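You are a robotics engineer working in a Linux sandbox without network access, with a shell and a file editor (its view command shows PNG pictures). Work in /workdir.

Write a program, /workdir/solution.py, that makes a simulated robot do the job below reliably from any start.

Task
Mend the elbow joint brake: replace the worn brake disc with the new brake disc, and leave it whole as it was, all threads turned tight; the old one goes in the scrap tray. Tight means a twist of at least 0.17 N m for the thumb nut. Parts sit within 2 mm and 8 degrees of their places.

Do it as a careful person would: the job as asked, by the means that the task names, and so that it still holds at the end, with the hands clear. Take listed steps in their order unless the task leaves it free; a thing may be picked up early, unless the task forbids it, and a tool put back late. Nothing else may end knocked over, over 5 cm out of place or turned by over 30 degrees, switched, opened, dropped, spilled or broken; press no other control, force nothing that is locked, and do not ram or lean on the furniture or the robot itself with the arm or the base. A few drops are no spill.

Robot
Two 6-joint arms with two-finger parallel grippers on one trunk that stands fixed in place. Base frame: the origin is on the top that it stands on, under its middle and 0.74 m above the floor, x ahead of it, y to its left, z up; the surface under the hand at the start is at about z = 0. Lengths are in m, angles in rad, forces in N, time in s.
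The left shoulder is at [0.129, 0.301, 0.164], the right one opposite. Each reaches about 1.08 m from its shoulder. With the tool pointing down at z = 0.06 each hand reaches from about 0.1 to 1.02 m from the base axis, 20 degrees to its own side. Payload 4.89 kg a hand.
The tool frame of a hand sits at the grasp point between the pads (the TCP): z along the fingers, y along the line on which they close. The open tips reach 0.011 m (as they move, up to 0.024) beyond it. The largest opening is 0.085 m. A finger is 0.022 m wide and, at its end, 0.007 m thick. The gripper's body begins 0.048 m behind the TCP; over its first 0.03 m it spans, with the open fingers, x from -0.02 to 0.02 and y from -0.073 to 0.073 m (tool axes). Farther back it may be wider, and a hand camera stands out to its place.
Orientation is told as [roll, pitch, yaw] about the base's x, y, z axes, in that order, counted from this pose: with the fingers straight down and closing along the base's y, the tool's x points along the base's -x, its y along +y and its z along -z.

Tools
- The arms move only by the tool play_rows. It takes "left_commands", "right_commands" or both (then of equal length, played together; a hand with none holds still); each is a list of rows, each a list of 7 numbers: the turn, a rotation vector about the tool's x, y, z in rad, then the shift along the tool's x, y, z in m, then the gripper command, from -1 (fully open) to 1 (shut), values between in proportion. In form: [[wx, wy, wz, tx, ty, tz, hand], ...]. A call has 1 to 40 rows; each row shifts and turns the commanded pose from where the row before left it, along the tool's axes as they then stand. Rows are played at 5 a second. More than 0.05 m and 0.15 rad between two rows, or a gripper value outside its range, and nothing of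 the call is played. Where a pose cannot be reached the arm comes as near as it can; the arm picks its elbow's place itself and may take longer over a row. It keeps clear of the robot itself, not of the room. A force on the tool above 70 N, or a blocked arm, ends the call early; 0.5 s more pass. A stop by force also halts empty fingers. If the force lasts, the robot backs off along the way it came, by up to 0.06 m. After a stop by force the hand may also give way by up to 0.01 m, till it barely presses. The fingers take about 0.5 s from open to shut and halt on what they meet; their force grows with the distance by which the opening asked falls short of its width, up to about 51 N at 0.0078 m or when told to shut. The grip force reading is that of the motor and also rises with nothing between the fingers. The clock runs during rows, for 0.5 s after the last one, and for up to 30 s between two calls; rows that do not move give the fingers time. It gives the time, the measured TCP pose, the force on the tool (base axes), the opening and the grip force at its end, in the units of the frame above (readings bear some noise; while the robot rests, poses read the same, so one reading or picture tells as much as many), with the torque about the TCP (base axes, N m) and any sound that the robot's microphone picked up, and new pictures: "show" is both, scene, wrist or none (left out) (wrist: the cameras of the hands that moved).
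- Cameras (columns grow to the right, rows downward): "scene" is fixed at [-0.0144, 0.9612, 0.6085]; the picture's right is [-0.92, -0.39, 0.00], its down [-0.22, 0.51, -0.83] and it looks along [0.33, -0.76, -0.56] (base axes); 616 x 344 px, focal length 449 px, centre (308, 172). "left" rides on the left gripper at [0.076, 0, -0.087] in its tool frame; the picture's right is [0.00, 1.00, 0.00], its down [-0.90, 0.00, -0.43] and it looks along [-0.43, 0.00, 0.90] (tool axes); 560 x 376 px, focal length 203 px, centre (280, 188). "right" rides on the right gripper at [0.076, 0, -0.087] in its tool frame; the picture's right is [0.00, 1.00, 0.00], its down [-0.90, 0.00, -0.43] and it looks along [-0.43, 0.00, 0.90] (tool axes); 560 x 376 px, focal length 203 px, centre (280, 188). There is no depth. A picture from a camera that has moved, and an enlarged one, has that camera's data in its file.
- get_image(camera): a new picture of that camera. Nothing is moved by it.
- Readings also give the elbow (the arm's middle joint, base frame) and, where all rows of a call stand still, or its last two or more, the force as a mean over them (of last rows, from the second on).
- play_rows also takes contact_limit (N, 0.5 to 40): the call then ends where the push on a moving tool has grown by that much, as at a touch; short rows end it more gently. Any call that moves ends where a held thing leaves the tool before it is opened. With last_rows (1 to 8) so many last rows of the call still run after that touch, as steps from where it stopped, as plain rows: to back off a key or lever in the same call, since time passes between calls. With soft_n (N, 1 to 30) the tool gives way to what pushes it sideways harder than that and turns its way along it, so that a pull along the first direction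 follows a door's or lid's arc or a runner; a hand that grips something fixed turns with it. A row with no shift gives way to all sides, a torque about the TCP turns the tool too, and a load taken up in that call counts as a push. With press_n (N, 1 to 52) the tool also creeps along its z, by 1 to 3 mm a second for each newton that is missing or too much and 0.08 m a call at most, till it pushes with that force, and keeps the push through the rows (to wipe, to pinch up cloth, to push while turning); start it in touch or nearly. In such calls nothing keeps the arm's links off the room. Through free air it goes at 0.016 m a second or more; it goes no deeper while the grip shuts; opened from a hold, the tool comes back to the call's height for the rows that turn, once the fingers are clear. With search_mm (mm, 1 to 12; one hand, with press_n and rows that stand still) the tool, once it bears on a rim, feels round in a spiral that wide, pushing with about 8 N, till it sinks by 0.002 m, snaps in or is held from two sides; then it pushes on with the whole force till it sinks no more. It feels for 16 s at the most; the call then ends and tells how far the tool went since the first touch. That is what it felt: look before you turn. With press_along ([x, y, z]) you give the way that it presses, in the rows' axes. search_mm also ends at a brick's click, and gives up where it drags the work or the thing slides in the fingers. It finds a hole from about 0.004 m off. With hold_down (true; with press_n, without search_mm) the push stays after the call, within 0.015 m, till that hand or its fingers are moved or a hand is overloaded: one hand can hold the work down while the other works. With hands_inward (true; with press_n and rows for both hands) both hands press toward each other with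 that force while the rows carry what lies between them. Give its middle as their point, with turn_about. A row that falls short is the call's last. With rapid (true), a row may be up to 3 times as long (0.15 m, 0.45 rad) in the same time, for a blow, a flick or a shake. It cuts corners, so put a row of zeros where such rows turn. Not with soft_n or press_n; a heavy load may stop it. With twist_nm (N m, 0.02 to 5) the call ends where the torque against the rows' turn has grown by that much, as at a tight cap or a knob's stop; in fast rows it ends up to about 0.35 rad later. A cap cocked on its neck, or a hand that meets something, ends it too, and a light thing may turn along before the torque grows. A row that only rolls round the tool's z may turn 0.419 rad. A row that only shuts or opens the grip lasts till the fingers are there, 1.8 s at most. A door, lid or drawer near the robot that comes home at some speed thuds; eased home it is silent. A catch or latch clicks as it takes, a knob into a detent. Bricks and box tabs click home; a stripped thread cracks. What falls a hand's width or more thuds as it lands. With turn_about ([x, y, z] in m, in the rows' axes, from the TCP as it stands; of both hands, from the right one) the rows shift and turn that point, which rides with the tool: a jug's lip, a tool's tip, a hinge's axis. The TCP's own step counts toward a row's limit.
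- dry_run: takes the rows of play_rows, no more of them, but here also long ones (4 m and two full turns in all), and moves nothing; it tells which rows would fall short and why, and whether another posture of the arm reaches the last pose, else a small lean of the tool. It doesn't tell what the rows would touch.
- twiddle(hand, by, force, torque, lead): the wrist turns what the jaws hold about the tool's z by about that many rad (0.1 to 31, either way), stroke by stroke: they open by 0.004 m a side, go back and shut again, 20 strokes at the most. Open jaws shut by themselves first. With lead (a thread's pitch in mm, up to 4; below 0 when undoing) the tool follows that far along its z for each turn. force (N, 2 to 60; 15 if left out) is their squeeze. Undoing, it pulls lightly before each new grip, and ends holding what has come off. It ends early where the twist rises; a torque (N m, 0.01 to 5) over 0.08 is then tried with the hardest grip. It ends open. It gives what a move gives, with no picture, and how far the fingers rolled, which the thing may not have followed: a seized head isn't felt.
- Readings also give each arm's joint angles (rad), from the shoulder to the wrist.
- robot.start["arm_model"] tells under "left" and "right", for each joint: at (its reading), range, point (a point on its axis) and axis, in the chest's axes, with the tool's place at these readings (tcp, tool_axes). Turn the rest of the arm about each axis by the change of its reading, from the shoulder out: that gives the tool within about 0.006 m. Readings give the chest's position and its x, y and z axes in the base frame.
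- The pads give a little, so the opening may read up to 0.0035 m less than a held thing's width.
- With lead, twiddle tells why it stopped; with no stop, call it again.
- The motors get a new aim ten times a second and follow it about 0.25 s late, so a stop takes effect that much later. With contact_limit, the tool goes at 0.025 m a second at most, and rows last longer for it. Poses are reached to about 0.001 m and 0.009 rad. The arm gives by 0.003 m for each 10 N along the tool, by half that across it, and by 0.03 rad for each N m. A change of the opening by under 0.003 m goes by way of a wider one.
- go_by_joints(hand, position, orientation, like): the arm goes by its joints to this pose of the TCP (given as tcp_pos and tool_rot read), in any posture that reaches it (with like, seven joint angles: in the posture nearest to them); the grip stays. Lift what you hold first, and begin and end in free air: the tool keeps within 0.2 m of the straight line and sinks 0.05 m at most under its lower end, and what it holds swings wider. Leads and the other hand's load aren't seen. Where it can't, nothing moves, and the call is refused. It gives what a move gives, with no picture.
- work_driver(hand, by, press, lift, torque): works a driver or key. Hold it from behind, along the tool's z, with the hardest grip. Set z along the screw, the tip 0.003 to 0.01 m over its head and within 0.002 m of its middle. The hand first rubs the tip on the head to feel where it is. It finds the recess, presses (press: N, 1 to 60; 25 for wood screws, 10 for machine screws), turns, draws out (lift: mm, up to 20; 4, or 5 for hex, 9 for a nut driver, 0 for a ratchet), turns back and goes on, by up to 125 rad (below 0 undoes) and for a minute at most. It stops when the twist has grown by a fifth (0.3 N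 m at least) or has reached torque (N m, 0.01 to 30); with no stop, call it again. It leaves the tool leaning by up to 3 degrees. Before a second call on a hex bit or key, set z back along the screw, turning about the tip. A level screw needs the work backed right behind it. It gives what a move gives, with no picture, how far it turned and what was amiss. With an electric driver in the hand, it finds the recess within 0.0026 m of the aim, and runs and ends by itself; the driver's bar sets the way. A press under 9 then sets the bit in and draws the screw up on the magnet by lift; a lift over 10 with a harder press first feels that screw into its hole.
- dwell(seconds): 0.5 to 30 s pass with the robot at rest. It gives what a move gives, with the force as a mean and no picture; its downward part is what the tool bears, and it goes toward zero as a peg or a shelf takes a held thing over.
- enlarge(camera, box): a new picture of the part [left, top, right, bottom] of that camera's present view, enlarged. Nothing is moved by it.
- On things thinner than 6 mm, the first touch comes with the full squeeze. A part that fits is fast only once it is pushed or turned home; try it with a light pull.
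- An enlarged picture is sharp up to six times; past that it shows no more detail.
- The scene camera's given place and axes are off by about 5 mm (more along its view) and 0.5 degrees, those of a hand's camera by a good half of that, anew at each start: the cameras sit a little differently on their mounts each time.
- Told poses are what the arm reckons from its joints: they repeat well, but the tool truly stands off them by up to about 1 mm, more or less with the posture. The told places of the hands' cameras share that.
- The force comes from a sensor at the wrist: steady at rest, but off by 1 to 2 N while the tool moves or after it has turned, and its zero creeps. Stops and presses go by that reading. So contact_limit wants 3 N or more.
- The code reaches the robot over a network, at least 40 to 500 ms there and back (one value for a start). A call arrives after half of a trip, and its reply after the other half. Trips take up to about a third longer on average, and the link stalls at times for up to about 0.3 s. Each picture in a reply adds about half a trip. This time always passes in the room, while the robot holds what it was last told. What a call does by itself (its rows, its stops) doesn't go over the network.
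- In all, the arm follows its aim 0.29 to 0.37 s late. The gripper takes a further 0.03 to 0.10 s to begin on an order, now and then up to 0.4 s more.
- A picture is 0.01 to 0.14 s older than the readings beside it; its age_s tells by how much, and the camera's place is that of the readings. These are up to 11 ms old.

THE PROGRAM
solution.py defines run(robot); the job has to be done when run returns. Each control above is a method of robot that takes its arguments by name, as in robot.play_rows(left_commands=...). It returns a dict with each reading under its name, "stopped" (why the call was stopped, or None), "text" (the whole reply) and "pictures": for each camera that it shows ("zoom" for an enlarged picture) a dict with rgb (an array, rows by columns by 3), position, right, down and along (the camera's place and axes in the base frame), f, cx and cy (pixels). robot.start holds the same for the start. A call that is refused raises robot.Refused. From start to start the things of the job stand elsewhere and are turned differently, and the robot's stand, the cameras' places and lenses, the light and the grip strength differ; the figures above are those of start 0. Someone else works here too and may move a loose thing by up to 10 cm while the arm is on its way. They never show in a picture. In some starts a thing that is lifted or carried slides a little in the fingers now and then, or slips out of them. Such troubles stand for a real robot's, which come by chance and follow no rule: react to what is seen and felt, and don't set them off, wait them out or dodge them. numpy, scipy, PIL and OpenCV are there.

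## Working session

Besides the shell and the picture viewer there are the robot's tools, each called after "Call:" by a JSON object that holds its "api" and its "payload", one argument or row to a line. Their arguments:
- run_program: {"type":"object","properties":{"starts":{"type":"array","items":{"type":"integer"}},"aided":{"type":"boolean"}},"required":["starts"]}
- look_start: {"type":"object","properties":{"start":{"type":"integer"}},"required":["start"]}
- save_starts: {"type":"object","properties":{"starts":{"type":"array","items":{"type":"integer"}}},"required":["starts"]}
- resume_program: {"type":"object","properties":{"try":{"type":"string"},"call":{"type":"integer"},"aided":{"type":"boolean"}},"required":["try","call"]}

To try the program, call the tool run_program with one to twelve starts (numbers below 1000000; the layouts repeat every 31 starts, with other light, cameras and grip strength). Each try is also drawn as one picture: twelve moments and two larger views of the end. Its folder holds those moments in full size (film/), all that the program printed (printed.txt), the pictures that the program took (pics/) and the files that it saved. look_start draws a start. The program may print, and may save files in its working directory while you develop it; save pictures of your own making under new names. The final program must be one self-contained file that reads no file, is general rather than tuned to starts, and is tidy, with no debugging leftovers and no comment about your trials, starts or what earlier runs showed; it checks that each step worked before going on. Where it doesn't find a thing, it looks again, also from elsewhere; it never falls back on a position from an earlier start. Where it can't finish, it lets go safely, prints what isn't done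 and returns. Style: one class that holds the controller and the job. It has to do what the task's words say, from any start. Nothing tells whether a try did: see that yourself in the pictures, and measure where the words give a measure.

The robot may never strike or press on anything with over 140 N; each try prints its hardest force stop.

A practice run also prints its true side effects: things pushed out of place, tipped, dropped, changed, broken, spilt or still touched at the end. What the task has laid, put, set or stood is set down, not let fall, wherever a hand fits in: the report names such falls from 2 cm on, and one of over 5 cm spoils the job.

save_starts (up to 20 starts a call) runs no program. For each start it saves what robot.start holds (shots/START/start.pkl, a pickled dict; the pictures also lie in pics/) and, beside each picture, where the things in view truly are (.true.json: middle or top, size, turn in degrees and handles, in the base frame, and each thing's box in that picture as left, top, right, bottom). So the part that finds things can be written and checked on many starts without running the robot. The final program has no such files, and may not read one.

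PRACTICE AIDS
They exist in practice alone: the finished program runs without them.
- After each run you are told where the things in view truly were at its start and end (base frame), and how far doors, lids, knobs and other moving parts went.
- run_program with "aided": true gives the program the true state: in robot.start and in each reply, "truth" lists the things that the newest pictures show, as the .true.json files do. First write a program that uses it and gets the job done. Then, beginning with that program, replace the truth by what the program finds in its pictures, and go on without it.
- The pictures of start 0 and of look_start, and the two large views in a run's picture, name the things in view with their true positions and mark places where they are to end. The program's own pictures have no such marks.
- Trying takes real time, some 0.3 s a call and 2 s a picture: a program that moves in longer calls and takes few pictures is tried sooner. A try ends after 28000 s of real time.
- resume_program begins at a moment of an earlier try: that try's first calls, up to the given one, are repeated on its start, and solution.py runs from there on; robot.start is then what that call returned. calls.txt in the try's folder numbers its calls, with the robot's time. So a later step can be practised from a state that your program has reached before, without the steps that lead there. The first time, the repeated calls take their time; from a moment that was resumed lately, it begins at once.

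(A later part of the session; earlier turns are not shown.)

```bash
cd /workdir; sed -n 420,900p src/main.py
```

```text
        safe = self.safe_height()
        low = max(self.arm.aim[2], goal[2]) if self.held and self.held.lost else safe
        routes = [[self.at_height(pose, max(pose[2], height)) for pose in (self.arm.aim, goal)]
                  for height in (*np.arange(low, safe, 0.015), *safe + np.arange(4) * 0.06)]
        return next((route for route in routes if self.is_clear(self.arc(*route, 30))), routes[-4])

    def travel(self, goal, opening=None):
        """Go to the goal over the things on the bench, feeling the way down among them."""
        up, over = self.route(goal)
        pace = 0.025 if self.held else 0.045
        if up[2] > self.arm.aim[2]:
            self.play(self.path([up], pace))
        self.play(self.path([over], pace))
        if opening and opening != self.arm.opening:
            self.set_fingers(opening)
        if goal[2] < over[2] and self.feel_way(goal, 8):
            raise self.Mishap(f'the {self.hand} hand met something on its way down')

    def feel_way(self, goal, force):
        """Go slowly to the goal; tell whether a touch of this force came first."""
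        return self.play(self.path([goal], 0.004), contact_limit=force)

    def can_reach(self, goal, *onward):
        """Whether the arm can travel to the goal, and go on from there to further poses."""
        steps = self.path([*self.route(goal), goal, *onward], 0.06, 0.3)
        return 'fall short' not in self.robot.dry_run(**self.commands(steps[:40]))['text']

    def settle(self, goal):
        """Go to a goal close by, and make up for a pose that reads off."""
        for _ in range(3):
            self.play(self.path([goal], 0.01))
            error = self.compose(self.invert(self.arm.aim), self.tool())
            if (np.hypot(*error[:2]) < 0.0008 and abs(error[2]) < 0.0012
                    and abs(error[3:]).max() < 0.011):
                return
            self.arm.aim = self.compose(self.arm.aim, 0.6 * error)

    def rise(self, distance, pace=0.015):
        self.play(self.path([self.arm.aim + distance * self.Z], pace))

    def back_off(self, distance):
        self.play(self.path([self.compose(self.arm.aim, distance * self.Z)], 0.015))

    def twist(self, angle, rise=0.0):
        """Roll the tool anticlockwise as seen from above, rising evenly as it goes."""
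        count = int(np.ceil(abs(angle) / 0.41))
        self.play([(angle * self.YAW + rise * self.Z) / count] * count)

    def set_fingers(self, opening):
        self.arm.opening = min(opening, self.WIDE_OPEN)
        self.play([np.zeros(6)])

    def use(self, hand):
        """Let this hand work; the other arm makes room first."""
        if hand == self.hand:
            return
        self.withdraw()
        self.hand = hand
        if hand == 'left':
            self.play(self.path([self.rest_pose()]))

    def rest_pose(self):
        """A pose high over the bench, in the midst of the arm's reach."""
        return self.around_base(*((0.48, 0.8, 0.35) if self.hand == 'right' else (0.28, 0.3, 0.38)))

    def withdraw(self):
        """Take the working hand up and away from the work."""
        if self.hand == 'right':
            self.travel(self.rest_pose())
        else:
            distance, bearing, _ = self.polar(self.arm.aim)
            self.travel(self.around_base(max(distance, 0.28), bearing, 0.4))
            self.play(self.path([self.around_base(0.45, 2.55, 0.4)]))

    def free_hand(self):
        """Open empty fingers a little, and ease an arm away from a limit that it has come to."""
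        if not self.held:
            self.set_fingers(self.reading('grip_width') + 0.012)
        for _ in range(4):
            if not self.can_reach(self.rest_pose()):
                self.feel_way(self.arc(self.arm.aim, self.rest_pose(), 16)[1], 5)

    # ---------------------------------------------------------------- pictures

    def picture(self, pose=None, part=None, margin=0.008):
        """A picture of the hand's camera: all it sees, or enlarged round a part at a pose."""
        if part is None:
            picture = dict(self.call('get_image', camera=self.hand)['pictures'][self.hand])
        else:
            reply = self.call('enlarge', camera=self.hand, box=self.box(pose, part, margin))
            picture = dict(reply['pictures']['zoom'])
        self.arm.offsets.append(self.tool_in(picture) - self.told_tool())
        logs = np.log(cv2.GaussianBlur(picture['rgb'].astype(np.float32), (0, 0), 0.7) + 8)
        if part is None:
            green = (2 * logs[..., 1] - logs[..., 0] - logs[..., 2] > 0.16) & (logs[..., 1] > 4)
            if green.mean() > 0.05 or self.mat_colour is None:
                self.mat_colour = np.median(logs[green] if green.any() else logs[0], axis=0)
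        logs -= self.mat_colour
        red, blue = logs[..., 0] - logs[..., 1], logs[..., 2] - logs[..., 1]
        light, warmth = logs.mean(axis=-1), red - blue
        mat = (red + blue < 0.12) & (abs(warmth) < 0.15) & (light > -0.6)
        dull = ~mat & (abs(warmth) < 0.25) & (light < 0)
        tones = {'mat': mat, 'warm': warmth > 0.22, 'dull': dull, 'black': dull & (light < -0.5),
                 'grey': ~mat & (abs(warmth) < 0.12) & (red < 0.25) & (light > -0.25),
                 'brass': (warmth > 0.18) & (red < 0.2 + 0.26 * warmth),
                 'red': (red > 0.28) & (blue > -0.13)}
        picture['tones'] = {**tones, **{f'not {name}': ~tone for name, tone in tones.items()}}
        picture['colour'], picture['slopes'] = np.dstack([1.5 * red, 1.5 * blue, light]), {}
        return picture

    def box(self, pose, part, margin):
        """The part of the camera's view that holds a part at this pose."""
        tool = self.tool()
        view = {**self.arm.picture, 'position': self.eyes(tool[None])[0],
                **{name: self.frame(tool).apply(axis) for name, axis in self.arm.camera.items()}}
        ring = self.circle(part.radius + margin, part.height, 16)[0] + pose[:3]
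        pixels = self.project(view, ring)
        size = np.array(view['rgb'].shape[1::-1])
        half = np.clip((np.ptp(pixels, axis=0) / size).max(), 1 / 6, 1) * size / 2
        middle = np.clip((pixels.min(axis=0) + pixels.max(axis=0)) / 2, half, size - half)
        return [int(round(value)) for value in (*(middle - half), *(middle + half))]

    def project(self, picture, points, error=None):
        """Pixels of points in the base frame, allowing for the camera's error on its mount."""
        error = self.camera_error if error is None else error
        axes = np.array([picture['right'], picture['down'], picture['along']]).T
        seen = ((points - picture['position']) @ axes - error[:3]) \
            @ Rotation.from_rotvec(error[3:]).as_matrix()
        return (picture['f'] * seen[..., :2] / np.maximum(seen[..., 2:], 1e-3)
                + (picture['cx'] - 0.5, picture['cy'] - 0.5))

    @staticmethod
    def sample(image, pixels, border=cv2.BORDER_CONSTANT):
        pixels = np.clip(pixels, -9, 9999).astype(np.float32)
        return cv2.remap(np.asarray(image, np.float32), pixels, None, cv2.INTER_LINEAR,
                         borderMode=border)

    def outline(self, picture, edges, poses, error=None):
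        """Pixels of the edges at each of the poses, and the directions across them."""
        pixels, ahead = self.project(picture, self.placed(edges, poses), error)
        along = ahead - pixels
        along /= np.linalg.norm(along, axis=-1, keepdims=True) + 1e-12
        return pixels, along[..., ::-1] * (-1, 1)

    def snap(self, picture, edges, pose, reach):
        """The sharpest change of colour within so many pixels across each edge point."""
        (pixels,), (across,) = self.outline(picture, edges, pose[None])
        steps = np.arange(-reach - 1, reach + 1.1, 0.5)
        line = pixels[:, None] + steps[:, None] * across[:, None]
        along = across[:, None, ::-1] * (-1, 1)
        profile = np.mean([self.sample(picture['colour'], line + k * along, cv2.BORDER_REPLICATE)
                           for k in range(-2, 3)], axis=0)
        change = np.linalg.norm(profile[:, 2:] - profile[:, :-2], axis=-1)
        peak = np.clip(change.argmax(axis=1), 1, change.shape[1] - 2)
        before, top, after = (change[np.arange(len(peak)), peak + k] for k in (-1, 0, 1))
        vertex = (after - before) / (4 * (2 * top - before - after) + 1e-9)
        offset = steps[peak + 1] + np.clip(vertex, -0.5, 0.5)
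        size = np.array(picture['rgb'].shape[1::-1])
        inside = ((pixels > 3) & (pixels < size - 4)).all(axis=1)
        found = inside & (top >= np.maximum(before, after)) & (top > 0.012)
        return SimpleNamespace(picture=picture, edges=edges, across=across,
                               pixels=pixels + offset[:, None] * across,
                               found=found, close=found & (abs(offset) < 1.3))

    def misfit(self, snaps, pose, error=None):
        """How far the edges at this pose lie from where they were snapped to, in pixels."""
        return np.concatenate([
            ((self.outline(seen.picture, seen.edges, pose[None], error)[0][0] - seen.pixels)
             * seen.across).sum(axis=1)[seen.found] for seen in snaps])

    def sweep(self, sights, guess, freedoms):
        """Try a grid of poses on the sights, each a picture with the edges that it shows.

        A freedom is the largest change of the pose one way, and the steps to try on each side.
        Gives the best contrast along the edges, its amounts of each way, and the grid's stride.
        """
        ways = np.array([way for way, _ in freedoms])
        grid = np.hstack(self.grid(*(np.arange(-steps, steps + 1) / max(steps, 1)
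                                     for _, steps in freedoms)))
        spacing = max(np.linalg.norm(way[:3]) / steps for way, steps in freedoms if steps)
        contrasts = []
        for picture, edges in sights:
            middle = guess[:3] + (0, 0, edges[..., 2].mean())
            stride = round(picture['f'] / np.linalg.norm(middle - picture['position']) * spacing)
            if stride not in picture['slopes']:
                smooth = cv2.GaussianBlur(picture['colour'], (0, 0), max(0.4 * stride, 0.6))
                picture['slopes'][stride] = np.gradient(smooth, axis=(1, 0))
            pixels, across = self.outline(picture, edges, guess + grid @ ways)
            change = sum(self.sample(slope, pixels) * across[..., k, None]
                         for k, slope in enumerate(picture['slopes'][stride]))
            contrasts.append(np.sqrt(np.linalg.norm(change, axis=-1)))
        contrast = np.hstack(contrasts).mean(axis=1)
        return contrast.max(), grid[contrast.argmax()], stride

    def fit(self, sights, guess, freedoms):
        """The pose at which the edges match the sights best, and the share of them that do."""
        ways = np.array([way for way, _ in freedoms])
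        _, amounts, stride = self.sweep(sights, guess, freedoms)
        for reach in (max(stride, 3), max(stride / 2, 3), 3, 2):
            snaps = [self.snap(*sight, guess + amounts @ ways, reach) for sight in sights]
            amounts = least_squares(
                lambda trial: np.r_[self.misfit(snaps, guess + trial @ ways), trial],
                amounts, loss='cauchy', f_scale=reach / 4).x
        pose = guess + amounts @ ways
        return pose, np.concatenate([self.snap(*sight, pose, 4).close for sight in sights]).mean()

    def fit_upright(self, picture, part, guess, span=0.005):
        """Fit a part that stands at a known height within the span of the guess."""
        freedoms = [(span * self.X, 6), (span * self.Y, 6)]
        if part.period:
            freedoms.append((part.period / 2 * self.YAW, round(part.period / 0.14)))
        return self.fit([(picture, part.edges)], guess, freedoms)

    def contours(self, picture, part, pose):
        """The rims of a part at this pose, and the straight edges that its round sides show."""
        x, y, _ = self.frame(pose).inv().apply(picture['position'] - pose[:3])
        edges = [part.rims]
        for (shape, _, _, radius, bottom, top), side in product(part.solids, (-1, 1)):
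            if shape == self.ROUND and np.hypot(x, y) > 2 * radius:
                angle = np.arctan2(y, x) + side * np.arccos(radius / np.hypot(x, y))
                heights = np.arange(bottom, top, part.radius / 12)[1:] + [[0], [1e-5]]
                foot = radius * np.cos(angle), radius * np.sin(angle)
                edges.append(np.dstack(np.broadcast_arrays(*foot, heights)))
        return self.in_sight(picture, part, np.hstack(edges), pose)

    def in_sight(self, picture, part, edges, pose):
        """Those edges of a part at this pose that its own body does not hide."""
        points = self.placed(edges[0], pose[None])[0]
        rays = picture['position'] - points
        rays *= part.radius / np.linalg.norm(rays, axis=1, keepdims=True)
        on_rays = points + np.linspace(0.04, 2, 64)[:, None, None] * rays
        return edges[:, self.outside(part, pose, on_rays).min(axis=0) > -0.0004]

    def fit_any_way(self, pictures, part, place):
        """The pose of a part that lies any way up near a place, and how well the pictures match."""
        def sights(middle, attitude):
            pose = self.compose(middle, attitude)
            return [(picture, self.placed(self.contours(picture, part, pose), attitude[None])[:, 0])
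                    for picture in pictures]

        def rough(tilt, heading):
            lean = tilt * (np.cos(heading) * self.LEAN_X + np.sin(heading) * self.LEAN_Y)
            attitude = self.compose(lean, -part.height / 2 * self.Z)
            height = max(place[2] + part.height / 2, -self.heights(part.rims[0], attitude).min())
            middle = self.at_height(place, height)
            contrast, amounts, _ = self.sweep(sights(middle, attitude), middle, coarse)
            return contrast, middle + amounts @ shifts, attitude

        def refined(middle, attitude):
            middle, share = self.fit(sights(middle, attitude), middle, fine)
            contrast = self.sweep(sights(middle, attitude), middle, [(shifts[0] / 14, 1)])[0]
            pose = self.compose(middle, attitude)
            return pose, contrast * self.has_room(part, pose), share

        shifts = (0.003 + 0.45 * part.radius) * np.array([self.X, self.Y, 0.85 * self.Z])
        coarse = list(zip(shifts, (5, 5, 4)))
        fine = [*((way / 6, 2) for way in shifts), (0.12 * self.LEAN_X, 1), (0.12 * self.LEAN_Y, 1)]
        fits = []
        for tilt in np.linspace(0, np.pi, 13):
            headings = np.linspace(0, 2 * np.pi, max(round(24 * np.sin(tilt)), 1), endpoint=False)
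            contrasts, *trials = map(np.array, zip(*(rough(tilt, heading) for heading in headings)))
            best = contrasts.argmax()
            other = np.argmax(contrasts * (np.cos(headings - headings[best]) < 0.1))
            fits += [refined(trials[0][k], trials[1][k]) for k in {best, other}]
        pose, contrast, share = max(fits, key=lambda fit: fit[1])
        if part.period:
            spins = pose + np.outer(np.arange(0, part.period, 0.05), self.YAW)
            pose = max(spins, key=lambda spin: self.sweep(
                [(picture, self.in_sight(picture, part, part.edges, spin)) for picture in pictures],
                spin, [(0.001 * self.Z, 1)])[0])
        return pose, share * contrast

    def candidates(self, part, pictures, middle, span, floors):
        """Places near the middle where the part's colour rings show, each with how well they do."""
        if not pictures:
            return []
        step = 0.002
        axis = np.arange(-span, span, step)
        x, y = np.meshgrid(middle[0] + axis, middle[1] + axis)

        def match(picture, floor, tone, inner, outer, height):
            offsets = step * np.arange(-round(outer / step), round(outer / step) + 1)
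            radii = np.hypot(*np.meshgrid(offsets, offsets))
            ring = np.float32((radii >= inner) & (radii <= outer))
            pixels = self.project(picture, np.dstack([x, y, np.full_like(x, floor + height)]))
            return cv2.filter2D(self.sample(picture['tones'][tone], pixels), -1, ring / ring.sum(),
                                borderType=cv2.BORDER_CONSTANT)

        def score(floor):
            matches = [[np.prod([match(picture, floor, *ring) for ring in look], axis=0)
                        for picture in pictures]
                       for look in (part.looks if part.lost else part.looks[:1])]
            best = np.mean(matches, axis=1).max(axis=0)
            return cv2.GaussianBlur(best, (0, 0), 0.05 * part.radius / step)

        scores = np.array([score(floor) for floor in floors])
        if self.map is not None:
            points = np.dstack([x, y, np.full_like(x, 0.05)])
            scores *= (self.gap_on_map(points) > 0) / (1 + (self.apart(points, middle) / span) ** 2)
            if part.lost and not any(floors):
                points[..., 2] = max(part.height / 2, self.LAYER)
                scores *= np.where(self.gap(points, 0, part) > 0.4 * part.height, 1, 0.35)
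        places = []
        while len(places) < 4 and scores.max() > 0.1:
            level, *cell = np.unravel_index(scores.argmax(), scores.shape)
            place = np.array([x[tuple(cell)], y[tuple(cell)], floors[level], 0, 0, 0])
            places.append((place, scores.max()))
            scores[:, np.hypot(x - place[0], y - place[1]) < 1.5 * part.radius] = 0
        return places

    def calibrate(self, part, pictures, guess):
        """Find a fixed part's pose and the camera's error together, from several sides."""
        poses = [self.fit_upright(picture, part, guess, 0.008)[0] for picture in pictures]
        free = self.X + self.Y + self.YAW * bool(part.period)
        yaws = poses[0][5] + self.wrap(np.array(poses)[:, 5] - poses[0][5], part.period or 1)
        pose = np.median(poses, axis=0) * (1 - self.YAW) + np.median(yaws) * self.YAW
        poses = [own * (1 - self.YAW) + pose * self.YAW for own in poses]
        error_before, likely_error = self.camera_error, np.repeat((0.003, 0.008), 3)
        for reach, softness in ((7, 3), (4, 1.5), (4, 1), (4, 0.7)):
            snaps = [self.snap(picture, part.edges, own, reach)
                     for picture, own in zip(pictures, poses)]
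            result = least_squares(
                lambda trial: np.r_[self.misfit(snaps, pose + trial[6:] * free, trial[:6]),
                                    trial[6:], np.tile(trial[:6] / likely_error, 9)],
                np.r_[self.camera_error, np.zeros(6)],
                loss='cauchy', f_scale=softness, x_scale=0.001).x
            self.camera_error, pose = result[:6], pose + result[6:] * free
            poses = [pose] * len(pictures)
        if np.mean([seen.close for seen in snaps]) < 0.35:
            self.camera_error = error_before
            raise self.Mishap(f'the pictures of the {part.name} do not agree')
        return pose

    # ---------------------------------------------------------------- the bench

    def look_from(self, viewpoints, *close_up):
        """Pictures from those of the viewpoints that the arm can reach."""
        pictures = []
        for viewpoint in viewpoints:
            if self.can_reach(viewpoint):
                self.travel(viewpoint, self.WIDE_OPEN)
                pictures.append(self.picture(*close_up))
        return pictures

    def views_of(self, pose):
        """Up to three viewpoints, well apart, from which the camera has a close look at a place."""
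        ahead, aside, up, roll = self.grid((0, 0.06, 0.12), np.arange(-4, 5) * 0.06, (0, 0.09),
                                           np.arange(-5, 6) * 0.525)
        over = self.rolled(pose, 0, max(0.17, self.safe_height()))
        views = self.compose(over + roll * self.YAW, ahead * self.X + aside * self.Y + up * self.Z)
        eyes, other_base = self.eyes(views), self.arms['left'].base
        usable = (self.in_reach(views, 'right', 0.5 * (views[:, 2] - 0.14))
                  & (abs(self.roll(views)) < self.ROLL_RANGE)
                  & (self.room(views).min(axis=0) > 0.01)
                  & (self.apart(views, other_base) > 0.18) & (self.apart(eyes, other_base) > 0.18))
        chosen = []
        for k in np.argsort((ahead + abs(aside) + up + 0.002 * abs(roll))[:, 0]):
            if len(chosen) < 3 and usable[k]:
                reachable = self.can_reach(views[k])
                usable &= np.linalg.norm(eyes - eyes[k], axis=1) > (0.1 if reachable else 0.04)
                chosen += [views[k]] * reachable
        return chosen

    def survey(self):
        """Find the joint, the new disc and the tray, and map what stands on the bench."""
        self.use('right')
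        pictures, wanted = [], (self.cover, self.new_disc, self.tray)
        for viewpoints in (self.VIEWPOINTS, self.MORE_VIEWPOINTS):
            pictures += self.look_from(viewpoints)
            for part in wanted:
                part.pose = self.pick_out(part, pictures)
            if all(part.pose is not None for part in wanted):
                return self.draw_map(pictures)
        missing = [part.name for part in wanted if part.pose is None]
        raise self.Mishap('not found: ' + ', '.join(missing))

    def pick_out(self, part, pictures):
        """The candidate whose edges match best over all the pictures."""
        best, best_share = None, 0.4
        for place, _ in self.candidates(part, pictures, self.VIEWPOINTS.mean(axis=0), 0.55,
                                        [part.seat if part.mounted else 0]):
            fits = sorted((self.fit_upright(picture, part, place, 0.008) for picture in pictures),
                          key=lambda fit: -fit[1])
            share = np.mean([share for _, share in fits[:3]])
            if share > best_share:
                best, best_share = fits[0][0], share
        return best

    def draw_map(self, pictures):
        """For each layer, the distance from every cell to the nearest unknown thing that high.

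        Space is empty wherever a picture shows the mat through it.
        """
        cells = np.dstack(np.meshgrid(*self.BENCH, indexing='ij'))
        seen = np.ones(cells.shape[:2], bool)
        for part, margin in ((self.new_disc, 0.015), (self.tray, 0.015), (self.cover, 0.05)):
            seen &= self.apart(cells, part.pose) > part.radius + margin
        bases = np.min([self.apart(cells, arm.base) for arm in self.arms.values()], axis=0) < 0.09
        patch = np.ones((3, 3))
        mats = [cv2.erode(np.uint8(picture['tones']['mat']), patch) for picture in pictures]
        layers = []
        for height in np.arange(0, self.TALLEST, self.LAYER):
            points = np.dstack([cells, np.full(seen.shape, height)])
            for picture, mat in zip(pictures, mats):
                seen &= self.sample(mat, self.project(picture, points)) < 0.9
            solid = cv2.morphologyEx(np.uint8(seen | bases), cv2.MORPH_OPEN, patch)
            solid[[0, -1]] = solid[:, [0, -1]] = 1
            layers.append(self.CELL * cv2.distanceTransform(1 - solid, cv2.DIST_L2, 5))
        self.map = np.array([*layers, np.ones(seen.shape)])

    def gap_on_map(self, points):
        """Level distance from the points to the fixed things that reach up to them."""
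        layer = np.clip(points[..., 2] / self.LAYER, 0, len(self.map) - 1).astype(int)
        x, y = (np.clip(np.round((points[..., k] - axis[0]) / self.CELL), 0, len(axis) - 1)
                for k, axis in enumerate(self.BENCH))
        return self.map[layer, x.astype(int), y.astype(int)]

    def gap(self, points, radii, part):
        """How far spheres round the points keep from everything on the bench but this part."""
        gaps = [self.outside(other, other.pose, points)
                for other in (*self.parts, self.tray, self.housing)
                if other is not part and other.pose is not None]
        gaps.append(self.gap_on_map(points - np.multiply.outer(radii, (0, 0, 0.5))))
        return np.min(gaps, axis=0) - radii

    def room(self, poses, part=None):
        """The least gaps at each pose: one row for the hand, one for the wrist and forearm."""
        arm = self.arm_points(poses)[0]
        above = arm[..., 2] - self.ARM_RADII - self.ARM_FLOOR
        return np.array([self.gap(*self.spheres(poses, part), part).min(axis=1),
                         np.minimum(self.gap(arm, self.ARM_RADII, None), above).min(axis=1)])

    def is_clear(self, poses):
        """Whether the hand and its load keep off the bench and what is on it at all the poses."""
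        if self.map is None:
            return True
        points, radii = self.spheres(poses, self.held)
        gaps = [self.room(poses, self.held), points[..., 2] - radii]
        if self.held:
            load = self.placed(self.held.hull, self.compose(poses, self.held.in_hand))
            gaps += [self.gap(load, 0, self.held), load[..., 2]]
        return min(gap.min() for gap in gaps) > 0.006

    def choose(self, poses, part, cost=0.0):
        """The hand pose with enough room and the least cost that the arm can reach, if any."""
        def like(pose):
            turns = (self.frame(pose).inv() * self.frame(poses)).magnitude()
            return (self.apart(poses, pose) < 0.04) & (turns < 0.35)

        if not len(poses):
            return None
        overs = self.compose(poses, self.APPROACH * self.Z)
        roll = abs(self.roll(poses))
        room = np.minimum(self.room(poses, part), self.room(overs, part))
        crowding = 5 * np.maximum(0.025 - room, 0) + 200 * np.maximum(0.0035 - room, 0)
        failures = sum(like(failed) for failed in self.mishap_poses)
        cost = cost + 0.01 * roll + crowding.sum(axis=0) + 0.3 * failures
        usable = ((roll < self.ROLL_RANGE) & (self.arm_points(overs)[1] < 0.995)
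                  & ((room.min(axis=0) > -0.004) | (not part.lost)))
        for _ in range(24):
            if usable.any():
                best = np.where(usable, cost, np.inf).argmin()
                below = poses[best] - 0.012 * self.Z
                if self.can_reach(overs[best], below) and self.can_reach(poses[best], below):
                    return poses[best]
                usable &= ~like(poses[best])
        return None

    def is_other(self, place, part):
        """Whether a part that could be taken for this one is known to stand at the place."""
        return part is not self.tray and any(
            self.apart(place, other.pose) < 0.01 and abs(place[2] - other.pose[2]) < 0.02
            for other in self.parts
            if other is not part and (other in self.nuts or not other.mounted))

    def find(self, part):
        """Look for a loose part: first standing near its last place, then lying anywhere."""
        self.use('right')
        part.lost = part.lost or not self.find_standing(part, self.views_of(part.pose), 0.18)
        everywhere = [*self.VIEWPOINTS, *self.MORE_VIEWPOINTS]
        if part.lost and not (self.find_standing(part, everywhere, 0.5) if part is self.tray
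```

```bash
cd /workdir; sed -n 900,1420p src/main.py
```

```text
        if part.lost and not (self.find_standing(part, everywhere, 0.5) if part is self.tray
                              else self.find_lying(part)):
            raise self.Mishap(f'the {part.name} is not to be seen')
        part.lost = part.mounted or self.tilt(part.pose) > 0

    def find_standing(self, part, viewpoints, span):
        for viewpoint in viewpoints:
            pictures = self.look_from([viewpoint])
            places = self.candidates(part, pictures, part.pose, span, [part.pose[2]])
            for place, _ in places[:3]:
                if not self.is_other(place, part):
                    pose, share = self.fit_upright(self.picture(place, part), part,
                                                   place + part.pose[5] * self.YAW)
                    if share > 0.5:
                        part.pose = pose
                        return True
        return False

    def look_around(self, place):
        """With an empty hand, see whether the loose parts near a place still stand as they did."""
        for part in self.parts:
            if (self.joint is not None and not (self.held or part.mounted or part.lost)
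                    and self.apart(part.pose, place) < 0.16):
                self.use('right')
                self.find_standing(part, self.views_of(part.pose), 0.18)

    def find_lying(self, part):
        """Look closely at the likeliest places; the longer the search, the less match will do."""
        tried, pose, match = [], None, 0
        for viewpoints, enough in ((self.views_of(part.pose), 0.1), (self.VIEWPOINTS, 0.07),
                                   (self.MORE_VIEWPOINTS, 0.035)):
            pictures = self.look_from(viewpoints)
            places = (self.candidates(part, pictures, part.pose, 0.5, [0])
                      + self.candidates(part, pictures, self.joint, 0.09, np.arange(2, 10) / 100))
            for place, _ in sorted(places, key=lambda entry: -entry[1])[:4]:
                if match < 0.14 and not (self.is_other(place, part)
                                         or any(self.apart(place, old) < 0.006 for old in tried)):
                    tried.append(place)
                    pose, match = max((pose, match), self.examine(part, place), key=lambda f: f[1])
            if match > enough:
                pose[5] = pose[5] if part.period else part.pose[5]
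                lowest = self.heights(part.hull, pose).min()
                stands = self.tilt(pose) < 0.08 and lowest < 0.002
                part.pose = self.standing(pose, 0) if stands else pose - min(lowest, 0) * self.Z
                return True
        return False

    def examine(self, part, place):
        """The pose and match of a part at a place where it may lie, from close-ups."""
        close_ups = self.look_from(self.views_of(place), place, part, 0.025)
        floors = np.arange(max(place[2] - 0.03, -0.004), place[2] + 0.03, 0.003)
        closer = self.candidates(part, close_ups, place, part.radius + 0.04, floors)
        return self.fit_any_way(close_ups, part, closer[0][0]) if closer else (place, 0)

    def has_room(self, part, pose):
        """Whether a part could be at this pose, neither in the bench nor in something else."""
        middle = np.array([0, 0, part.height / 2])
        core = self.placed(middle + 0.8 * (part.hull - middle), pose[None])
        return (self.heights(part.rims[0], pose).min() > -0.003
                and self.gap_on_map(core.mean(axis=1))[0] > part.height / 2 - 0.018
                and self.gap(core, 0, part).min() > -0.004 and not self.is_other(pose, part))

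    def inspect(self, part, guess):
        """A close look at a part that should stand at the guess."""
        pose, share = self.fit_upright(self.picture(guess, part), part, guess, 0.004)
        if share < 0.45:
            raise self.Mishap(f'the {part.name} is not where it was expected')
        return pose

    # ---------------------------------------------------------------- handling

    def seat_of(self, part):
        """The pose of a part on the joint."""
        pose = self.at_height(self.joint, part.seat)
        if part in self.nuts:
            return self.compose(pose, part.side * self.STUD_RADIUS * self.X)
        return pose

    def upright_grips(self, part):
        """Hand poses straight over a part that stands upright, and a cost for each."""
        yaws, cost = np.arange(12) * np.pi / 6, 0.0
        if part is self.magnet or (part.mounted and part is self.worn_disc):
            yaws = np.add.outer((0, np.pi), (0, -0.5, 0.5)).ravel()
            cost = 0.06 * abs(self.wrap(yaws, np.pi))
        return self.compose(part.pose, part.grip * self.Z + np.outer(yaws, self.YAW)), cost

    def righting_grips(self, part, middle, length):
        """Hand poses that pinch a part however it lies, cheap if they hold well and right it."""
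        turn, angle, aside, depth = self.grid(
            np.arange(24) * np.pi / 12, np.arange(36) * np.pi / 18,
            np.arange(-3, 4) * 0.003, np.arange(1, 5) * 0.003)
        poses = self.compose(part.pose, turn * self.YAW, middle, angle * self.LEAN_Y,
                             aside * self.X + (self.finger_tip(part.width) - depth) * self.Z)
        along = np.linspace(-0.5, 0.5, 5) * length
        on_pads = np.minimum(self.FINGER_EDGE - abs(aside + along * np.sin(angle)),
                             depth + along * np.cos(angle))
        hold = np.clip(on_pads / 0.005, 0, 1).mean(axis=1)
        slant = abs(self.frame(poses).apply((0, 1, 0))[:, 2])
        cost = (0.4 * self.best_lean(part, -angle[:, 0])[1] + 0.25 * (1 - hold)
                + 0.05 * self.tilt(poses) ** 2 + 0.15 * slant)
        usable = (hold > 0.4) & (slant < 0.6) & (self.tilt(poses) < self.LEAN_RANGE[1])
        poses, cost = poses[usable], cost[usable]
        points, radii = self.spheres(poses, part)
        gaps = np.minimum(points[..., 2] - 0.0035, self.outside(part, part.pose, points)) - radii
        free = gaps.min(axis=1) > -0.001
        return poses[free], cost[free]

    def best_lean(self, part, angles):
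        """The lean that sets a part held at each angle down most upright, and the tilt left."""
        middle = np.mean(self.LEAN_RANGE)
        wanted = self.wrap(-angles - middle) + middle
        short = wanted - np.clip(wanted, *self.LEAN_RANGE)
        on_side = np.sign(short) * np.pi / 2 * (abs(short) > part.topples_from)
        leans = np.clip(wanted - on_side, *self.LEAN_RANGE)
        return leans, abs(wanted - leans)

    def grasp(self, part, hands):
        """Close the first of the hands that can get at the part on it."""
        for hand, pinch in product(hands, part.pinches if part.lost else part.pinches[:1]):
            self.use(hand)
            *line, part.width, part.opening = pinch
            poses, cost = (self.righting_grips(part, *line) if part.lost
                           else self.upright_grips(part))
            goal = self.choose(poses, part, cost)
            if goal is not None:
                break
        else:
            raise self.Mishap(f'no hand can get at the {part.name}')
        self.travel(self.compose(goal, self.APPROACH * self.Z), part.opening)
        if self.hand == 'right' and not (part.mounted or part.lost):
            before, part.pose = part.pose, self.inspect(part, part.pose)
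            goal = goal + (part.pose - before) * (self.X + self.Y)
        self.go_down(goal, part)
        self.close_on(part)

    def go_down(self, goal, part):
        """Bring the open fingers round a part."""
        self.settle(self.compose(goal, 0.03 * self.Z))
        if self.feel_way(goal, 6):
            if self.compose(self.invert(goal), self.tool())[2] > 0.003:
                raise self.Mishap(f'the fingers met something on the way to the {part.name}')
            self.back_off(0.001)

    def close_on(self, part):
        self.set_fingers(0.0)
        if abs(self.reading('grip_width') - part.width) > 0.0016:
            raise self.Mishap(f'the fingers did not close on the {part.name}')
        self.held = part
        part.in_hand = self.compose(self.invert(self.tool()), part.pose)
        if abs(part.in_hand[1]) < 0.01:
            part.in_hand[1] = 0

    def lift(self):
        """Draw the held part slowly off what it rests on."""
        part = self.held
        on_joint = self.apart(part.pose, self.joint) < self.brake.radius
        height = max(self.safe_height() * on_joint, self.arm.aim[2] + 0.012)
        part.mounted = False
        if self.feel_way(self.at_height(self.arm.aim, height), 30):
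            self.held = None
            self.set_fingers(part.opening)
            if self.apart(part.pose, self.seat_of(part)) < 0.003:
                part.mounted, part.lost, part.pose = True, False, self.seat_of(part)
            raise self.Mishap(f'the {part.name} does not come off')

    def release(self):
        part, self.held = self.held, None
        part.pose, part.fell = self.compose(self.tool(), part.in_hand), False
        self.set_fingers(part.opening)
        self.back_off(self.APPROACH)

    def set_down(self, goal, floor=0.0):
        """Set the held part down gently; the goal is the hand's pose when it touches.

        After an early touch the part is taken to have slid down, for another place to bear out.
        """
        part = self.held
        self.travel(goal + 0.018 * self.Z)
        self.feel_way(goal - 0.02 * self.Z, 4)
        tool = self.tool()
        early = (tool - goal) * self.Z
        if early[2] > 0.0065:
            part.in_hand = self.compose(self.invert(tool), self.compose(tool, part.in_hand) - early)
            raise self.Mishap(f'the {part.name} touched down too soon')
        self.release()
        if not part.lost:
            part.pose = self.standing(part.pose, floor)

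    def park(self):
        """Set the held part on clear mat near the joint, as upright as the hand can lean it."""
        part = self.held
        x, y = self.grid(*[np.arange(-0.26, 0.27, 0.02)] * 2)
        places = (self.joint + x) * self.X + (self.joint + y) * self.Y
        columns = self.placed(np.outer(range(4), (0, 0, self.LAYER)), places)
        gap = self.gap(columns, 0, part).min(axis=1) - part.radius
        usable = ((gap > 0.005) & (places[:, 0] > self.FROM_EDGE / 2)
                  & self.in_reach(places, 'right', 0.04) & self.in_reach(places, 'left', 0.02))
        way = self.apart(places, self.arm.aim)
        across_joint = np.clip(way - self.apart(places, self.joint) - 0.01, 0, 0.03)
        crowding = 5 * np.maximum(0.1 - gap, 0) if part.lost else 3 * np.maximum(0.045 - gap, 0)
        near_edge = np.maximum(self.FROM_EDGE - places[:, 0], 0)
        failures = sum(self.apart(places, failed) < 0.05 for failed in self.mishap_poses)
        cost = way + 10 * across_joint + crowding + 1.5 * near_edge + 0.5 * failures
        places[:, 5] = self.polar(places)[2]
        rolls = np.outer(np.arange(-3, 4) * np.pi / 4, self.YAW)
        places = (places[usable, None] + rolls).reshape(-1, 6)
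        cost = cost[usable].repeat(len(rolls))
        x, y, z = self.frame(part.in_hand).apply((0, 0, 1))
        best_lean = self.best_lean(part, np.arctan2(x, z + abs(y)))[0] * self.LEAN_Y
        for lean in np.outer((1, 0.65, 0), best_lean):
            attitude = self.compose(lean, part.in_hand)
            points, radii = self.spheres(lean[None], part)
            lowest = min(self.heights(part.hull, attitude).min(), (points[..., 2] - radii).min())
            middle = self.compose(attitude, part.height / 2 * self.Z)
            poses = self.compose(places, lean - np.r_[middle[:2], lowest, 0, 0, 0])
            goal = self.choose(poses, part, cost)
            if goal is not None:
                return self.set_down(goal)
        raise self.Mishap(f'there is no free place for the {part.name}')

    def make_ready(self, part, hand):
        """See to it that a part just found stands upright on the bench, in this hand's reach."""
        for _ in range(6):
            if not part.lost and self.in_reach(part.pose, hand):
                return
            self.grasp(part, ('right', 'left'))
            self.lift()
            self.park()
            self.find(part)
        raise self.Mishap(f'the {part.name} does not stay upright')

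    def see_in_hand(self):
        """How the held part sits in the fingers, as the camera tells it."""
        part, tool = self.held, self.tool()
        guess = self.compose(tool, part.in_hand)
        cos, sin = np.cos(tool[5]), np.sin(tool[5])
        freedoms = [(0.006 * (cos * self.X + sin * self.Y), 8), (0.007 * self.Z, 7),
                    (0.12 * (cos * self.LEAN_Y - sin * self.LEAN_X), 2),
                    (0.001 * (cos * self.Y - sin * self.X), 0)]
        if part.period:
            freedoms.append((0.1 * self.YAW, 1))
        x, y, _ = self.placed(part.edges[0], part.in_hand[None])[0].T
        in_sight = (abs(y) < part.width / 2 - 0.001) | (x < -0.015)
        picture = self.picture(guess, part)
        pose, share = self.fit([(picture, part.edges[:, in_sight])], guess, freedoms)
        if share < 0.4:
            self.park()
            raise self.Mishap(f'the {part.name} sits badly in the fingers')
        return self.compose(self.invert(self.tool_in(picture)), pose)

    def bias_in_hand(self):
        """How the camera misjudges distance and lean, told while the held part still stands."""
        seen, known = self.see_in_hand(), self.held.in_hand
        ray = known[:3] + (0, 0, self.held.height) - self.CAMERA_PLACE
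        return np.r_[ray * (seen[2] - known[2]) / ray[2], (seen - known)[3:5], 0]

    # ---------------------------------------------------------------- threads

    def regrip(self, nut, roll, lift):
        """Grip the nut anew with the wrist at this roll, the nut so far above its seat."""
        nut.pose = self.seat_of(nut) + lift * self.Z
        if abs(roll - self.roll(self.arm.aim)) > 0.1:
            self.twist(roll - self.roll(self.arm.aim))
        self.settle(self.rolled(nut.pose, roll, nut.pose[2] + nut.grip))
        self.close_on(nut)

    def ease_grip(self, nut):
        self.held = None
        self.set_fingers(nut.width + 0.009)

    def come_to(self, nut, roll):
        """Bring the open fingers round a nut that is on its thread."""
        self.use('right')
        goal = self.rolled(nut.pose, roll, nut.pose[2] + nut.grip)
        self.travel(goal + self.APPROACH * self.Z, nut.opening)
        self.go_down(goal, nut)

    def on_thread(self):
        """Pull lightly on the held nut and feel whether the thread keeps it down."""
        before = self.tool()[2]
        self.rise(0.004, 0.002)
        if self.tool()[2] - before > 0.0025:
            return False
        self.rise(-0.004)
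        return True

    def unscrew(self, nut):
        """Turn the nut off its stud, and end holding it."""
        lead = self.THREAD_PITCH * self.ROLL_RANGE / np.pi
        self.come_to(nut, -self.ROLL_RANGE)
        for count in range(12):
            self.regrip(nut, -self.ROLL_RANGE, min(count * lead, self.THREAD_LENGTH))
            self.twist(2 * self.ROLL_RANGE, lead)
            if not self.on_thread():
                return
            self.ease_grip(nut)
        raise self.Mishap(f'the {nut.name} does not come off its thread')

    def start_thread(self, nut, home):
        """Press the held nut on the stud's tip, and turn it on its axis till the thread has it."""
        self.play(self.path([home + (self.THREAD_LENGTH - 0.002) * self.Z], 0.002))
        turn = -0.14 * (self.YAW + self.THREAD_PITCH / (2 * np.pi) * self.Z)
        self.play([self.compose(nut.in_hand, turn, self.invert(nut.in_hand))] * 38)
        self.rise(0.002)
        if not self.on_thread():
            raise self.Mishap(f'the {nut.name} has not taken the thread')

    def turn_on(self, nut, angle, lift):
        """One stroke clockwise with the hardest grip; tell the twist that it ended with."""
        self.regrip(nut, angle / 2, lift)
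        self.twist(-angle, -self.THREAD_PITCH * angle / (2 * np.pi))
        loaded = self.reading('torque')[2]
        self.ease_grip(nut)
        return loaded - self.reading('torque')[2]

    def screw_down(self, nut):
        """Turn the nut on till the pads slip on it, and measure that twist a few times."""
        lead = self.THREAD_PITCH * self.ROLL_RANGE / np.pi
        for count in range(1, 13):
            lift = max(self.THREAD_LENGTH - count * lead, 0)
            if self.turn_on(nut, 2 * self.ROLL_RANGE, lift) > 0.7 * self.TIGHT:
                if np.mean([self.turn_on(nut, 0.8, lift) for _ in range(3)]) > self.TIGHT:
                    return
        raise self.Mishap(f'the {nut.name} does not get tight')

    # ---------------------------------------------------------------- the job

    def measure_joint(self, part, views):
        """Look at the joint from several sides; this also trues the camera."""
        self.use('right')
        guess = self.joint if part is self.brake else part.pose
        pictures = self.look_from([self.rolled(guess, *view) for view in views], guess, part)
        if len(pictures) < 2:
            raise self.Mishap('the joint is out of reach')
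        self.joint = self.at_height(self.calibrate(part, pictures, guess), 0)
        for other in (*self.parts, self.housing):
            if other.mounted:
                other.pose, other.seat_yaw = self.seat_of(other), self.joint[5]

    def remove(self, part):
        """Take a part off the joint and stand it on the bench."""
        if part.mounted and not self.held:
            if part in self.nuts:
                self.unscrew(part)
            else:
                self.grasp(part, ('right',))
        if self.held:
            self.lift()
            self.park()
        if part.lost:
            self.find(part)
            self.make_ready(part, 'right')

    def over_tray(self, leans):
        """A hand pose that puts the worn disc on the tray's floor, leaning outward if it must."""
        disc, heading = self.worn_disc, self.polar(self.tray.pose)[2]
        outward = np.sin(heading) * self.LEAN_X - np.cos(heading) * self.LEAN_Y
        yaws = np.outer(heading + np.arange(-1, 2) * np.pi / 2, self.YAW)
        for lean in leans:
            height = self.tray.floor + disc.radius * abs(lean)
            places = self.at_height(self.tray.pose * (1 - self.YAW), height) + lean * outward + yaws
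            goal = self.choose(self.compose(places, disc.grip * self.Z), disc)
            if goal is not None:
                return goal
        return None

    def scrap(self, disc):
        """Lay the disc in the tray, with whichever hand reaches it, and see it lie there."""
        leans = {'right': (0, 0.1, 0.2), 'left': (0, -0.15, -0.3)}
        for _ in range(4):
            if self.held:
                self.park()
            if not disc.mounted:
                self.find(disc)
            self.find(self.tray)
            lay_anew = disc.fell and len(self.mishap_poses) < 5
            if self.apart(disc.pose, self.tray.pose) < 0.035 and not lay_anew:
                return
            hand = 'left' if self.over_tray(leans['right']) is None else 'right'
            if not disc.mounted:
                self.make_ready(disc, hand)
            self.grasp(disc, (hand,))
            self.lift()
            goal = self.over_tray(leans[hand])
            if goal is None:
                raise self.Mishap('the scrap tray is out of reach')
            self.set_down(goal, self.tray.floor)
        raise self.Mishap('the worn disc does not come to lie in the scrap tray')

    def measure_shaft(self):
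        self.use('right')
        self.travel(self.rolled(self.joint, 0, 0.125), self.WIDE_OPEN)
        self.new_disc.seat_yaw = self.inspect(self.shaft, self.joint)[5]

    def line_up(self, part):
        """The seat of the held part, turned as it was, or so that the fingers pass the studs."""
        seat = self.seat_of(part)
        if part in self.nuts:
            return self.rolled(seat, self.ROLL_RANGE - 0.1 + part.in_hand[5], part.seat)
        turns = np.arange(0, 2 * np.pi - 0.01, part.period or np.pi / 6)
        seats = seat + np.outer(part.seat_yaw - seat[5] + turns, self.YAW)
        hands = self.compose(seats, self.invert(part.in_hand))
        off = self.wrap(hands[:, 5] - seat[5], np.pi) if part is self.new_disc else self.wrap(turns)
        roll = abs(self.roll(hands))
        return seats[np.argmin(abs(off) + 0.1 * roll + 10 * (roll > self.ROLL_RANGE))]

    def put_on(self, part):
        """Lower a loose part on the joint till it bears; tell the hand's pose when it is home."""
        if self.held:
            self.park()
        self.find(part)
        self.make_ready(part, 'right')
        self.grasp(part, ('right',))
        bias = self.bias_in_hand()
        self.lift()
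        seat = self.line_up(part)
        home = self.compose(seat, self.invert(part.in_hand))
        self.travel(self.at_height(home, self.safe_height()))
        part.in_hand = self.see_in_hand() - bias
        home = self.compose(seat, self.invert(part.in_hand))
        self.settle(home + (self.BRAKE_HEIGHT + 0.005 - part.seat) * self.Z)
        self.feel_way(home - 0.004 * self.Z, 4 if part in self.nuts else 10)
        return home

    def mount(self, part):
        """Fit the disc, the magnet or the cover, and see that it sits on its seat."""
        home = self.put_on(part)
        if self.tool()[2] < home[2] + 0.008:
            self.feel_way(home - 0.008 * self.Z, 25 if part is self.cover else 10)
        if self.tool()[2] > home[2] + 0.002:
            self.lift()
            raise self.Mishap(f'the {part.name} does not go on')
        self.release()
        self.check_seat(part)
        part.mounted, part.pose = True, self.seat_of(part)

    def fasten(self, nut):
        """Screw a nut on and tighten it."""
        if nut.mounted:
            self.come_to(nut, self.ROLL_RANGE)
        else:
            home = self.put_on(nut)
            if self.tool()[2] > home[2] + self.THREAD_LENGTH + 0.005:
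                raise self.Mishap(f'the {nut.name} does not go on its stud')
            self.start_thread(nut, home)
            nut.mounted, nut.pose = True, self.seat_of(nut)
            self.ease_grip(nut)
        self.screw_down(nut)
        self.set_fingers(nut.opening)
        self.rise(self.APPROACH)
        self.check_seat(nut)

    def check_seat(self, part):
        seat = self.seat_of(part)
        if self.apart(self.inspect(part, seat), seat) > 0.0015:
            raise self.Mishap(f'the {part.name} is off its seat')

    def attempt(self, step, *arguments):
        """Do a step, going over it again after a mishap, with a closer look at its part."""
        self.mishap_poses = []
        for tries_left in reversed(range(12)):
            try:
                if self.mishap_poses:
                    self.free_hand()
                    self.look_around(self.mishap_poses[-1])
                return step(*arguments)
            except self.Mishap as mishap:
                print(f'{step.__name__}: {mishap}')
                if not tries_left:
                    raise
                self.mishap_poses.append(self.tool())
                for part in arguments[:1]:
                    part.lost = not part.mounted

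    def steps(self):
        yield 'look over the bench', self.survey
        yield 'find the cover', self.measure_joint, self.cover, self.COVER_VIEWS
        yield 'take off the cover', self.remove, self.cover
        yield 'find the brake', self.measure_joint, self.brake, self.BRAKE_VIEWS
        for part in (*self.nuts, self.magnet):
            yield f'take off the {part.name}', self.remove, part
        yield 'put the worn disc in the scrap tray', self.scrap, self.worn_disc
        yield 'find the shaft', self.measure_shaft
        for part in (self.new_disc, self.magnet):
            yield f'fit the {part.name}', self.mount, part
        for nut in self.nuts:
            yield f'screw on the {nut.name}', self.fasten, nut
        yield 'fit the cover', self.mount, self.cover

    def let_go(self):
        """Leave nothing in the hand, and take it clear of the work."""
        if self.held:
            try:
                self.park()
            except self.Mishap:
                if self.held:
                    self.feel_way(self.at_height(self.arm.aim, 0.01), 4)
                    self.release()
        self.withdraw()

    def run(self):
        steps = list(self.steps())
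        try:
            while steps:
                self.attempt(*steps[0][1:])
                steps.pop(0)
        except (self.Mishap, self.robot.Refused) as trouble:
            print(f'Stopped: {trouble}. Not done: ' + '; '.join(step[0] for step in steps))
        try:
            self.attempt(self.let_go)
        except (self.Mishap, self.robot.Refused) as trouble:
            print(f'Not done: take the hands clear ({trouble})')


def run(robot):
    BrakeRepair(robot).run()
```

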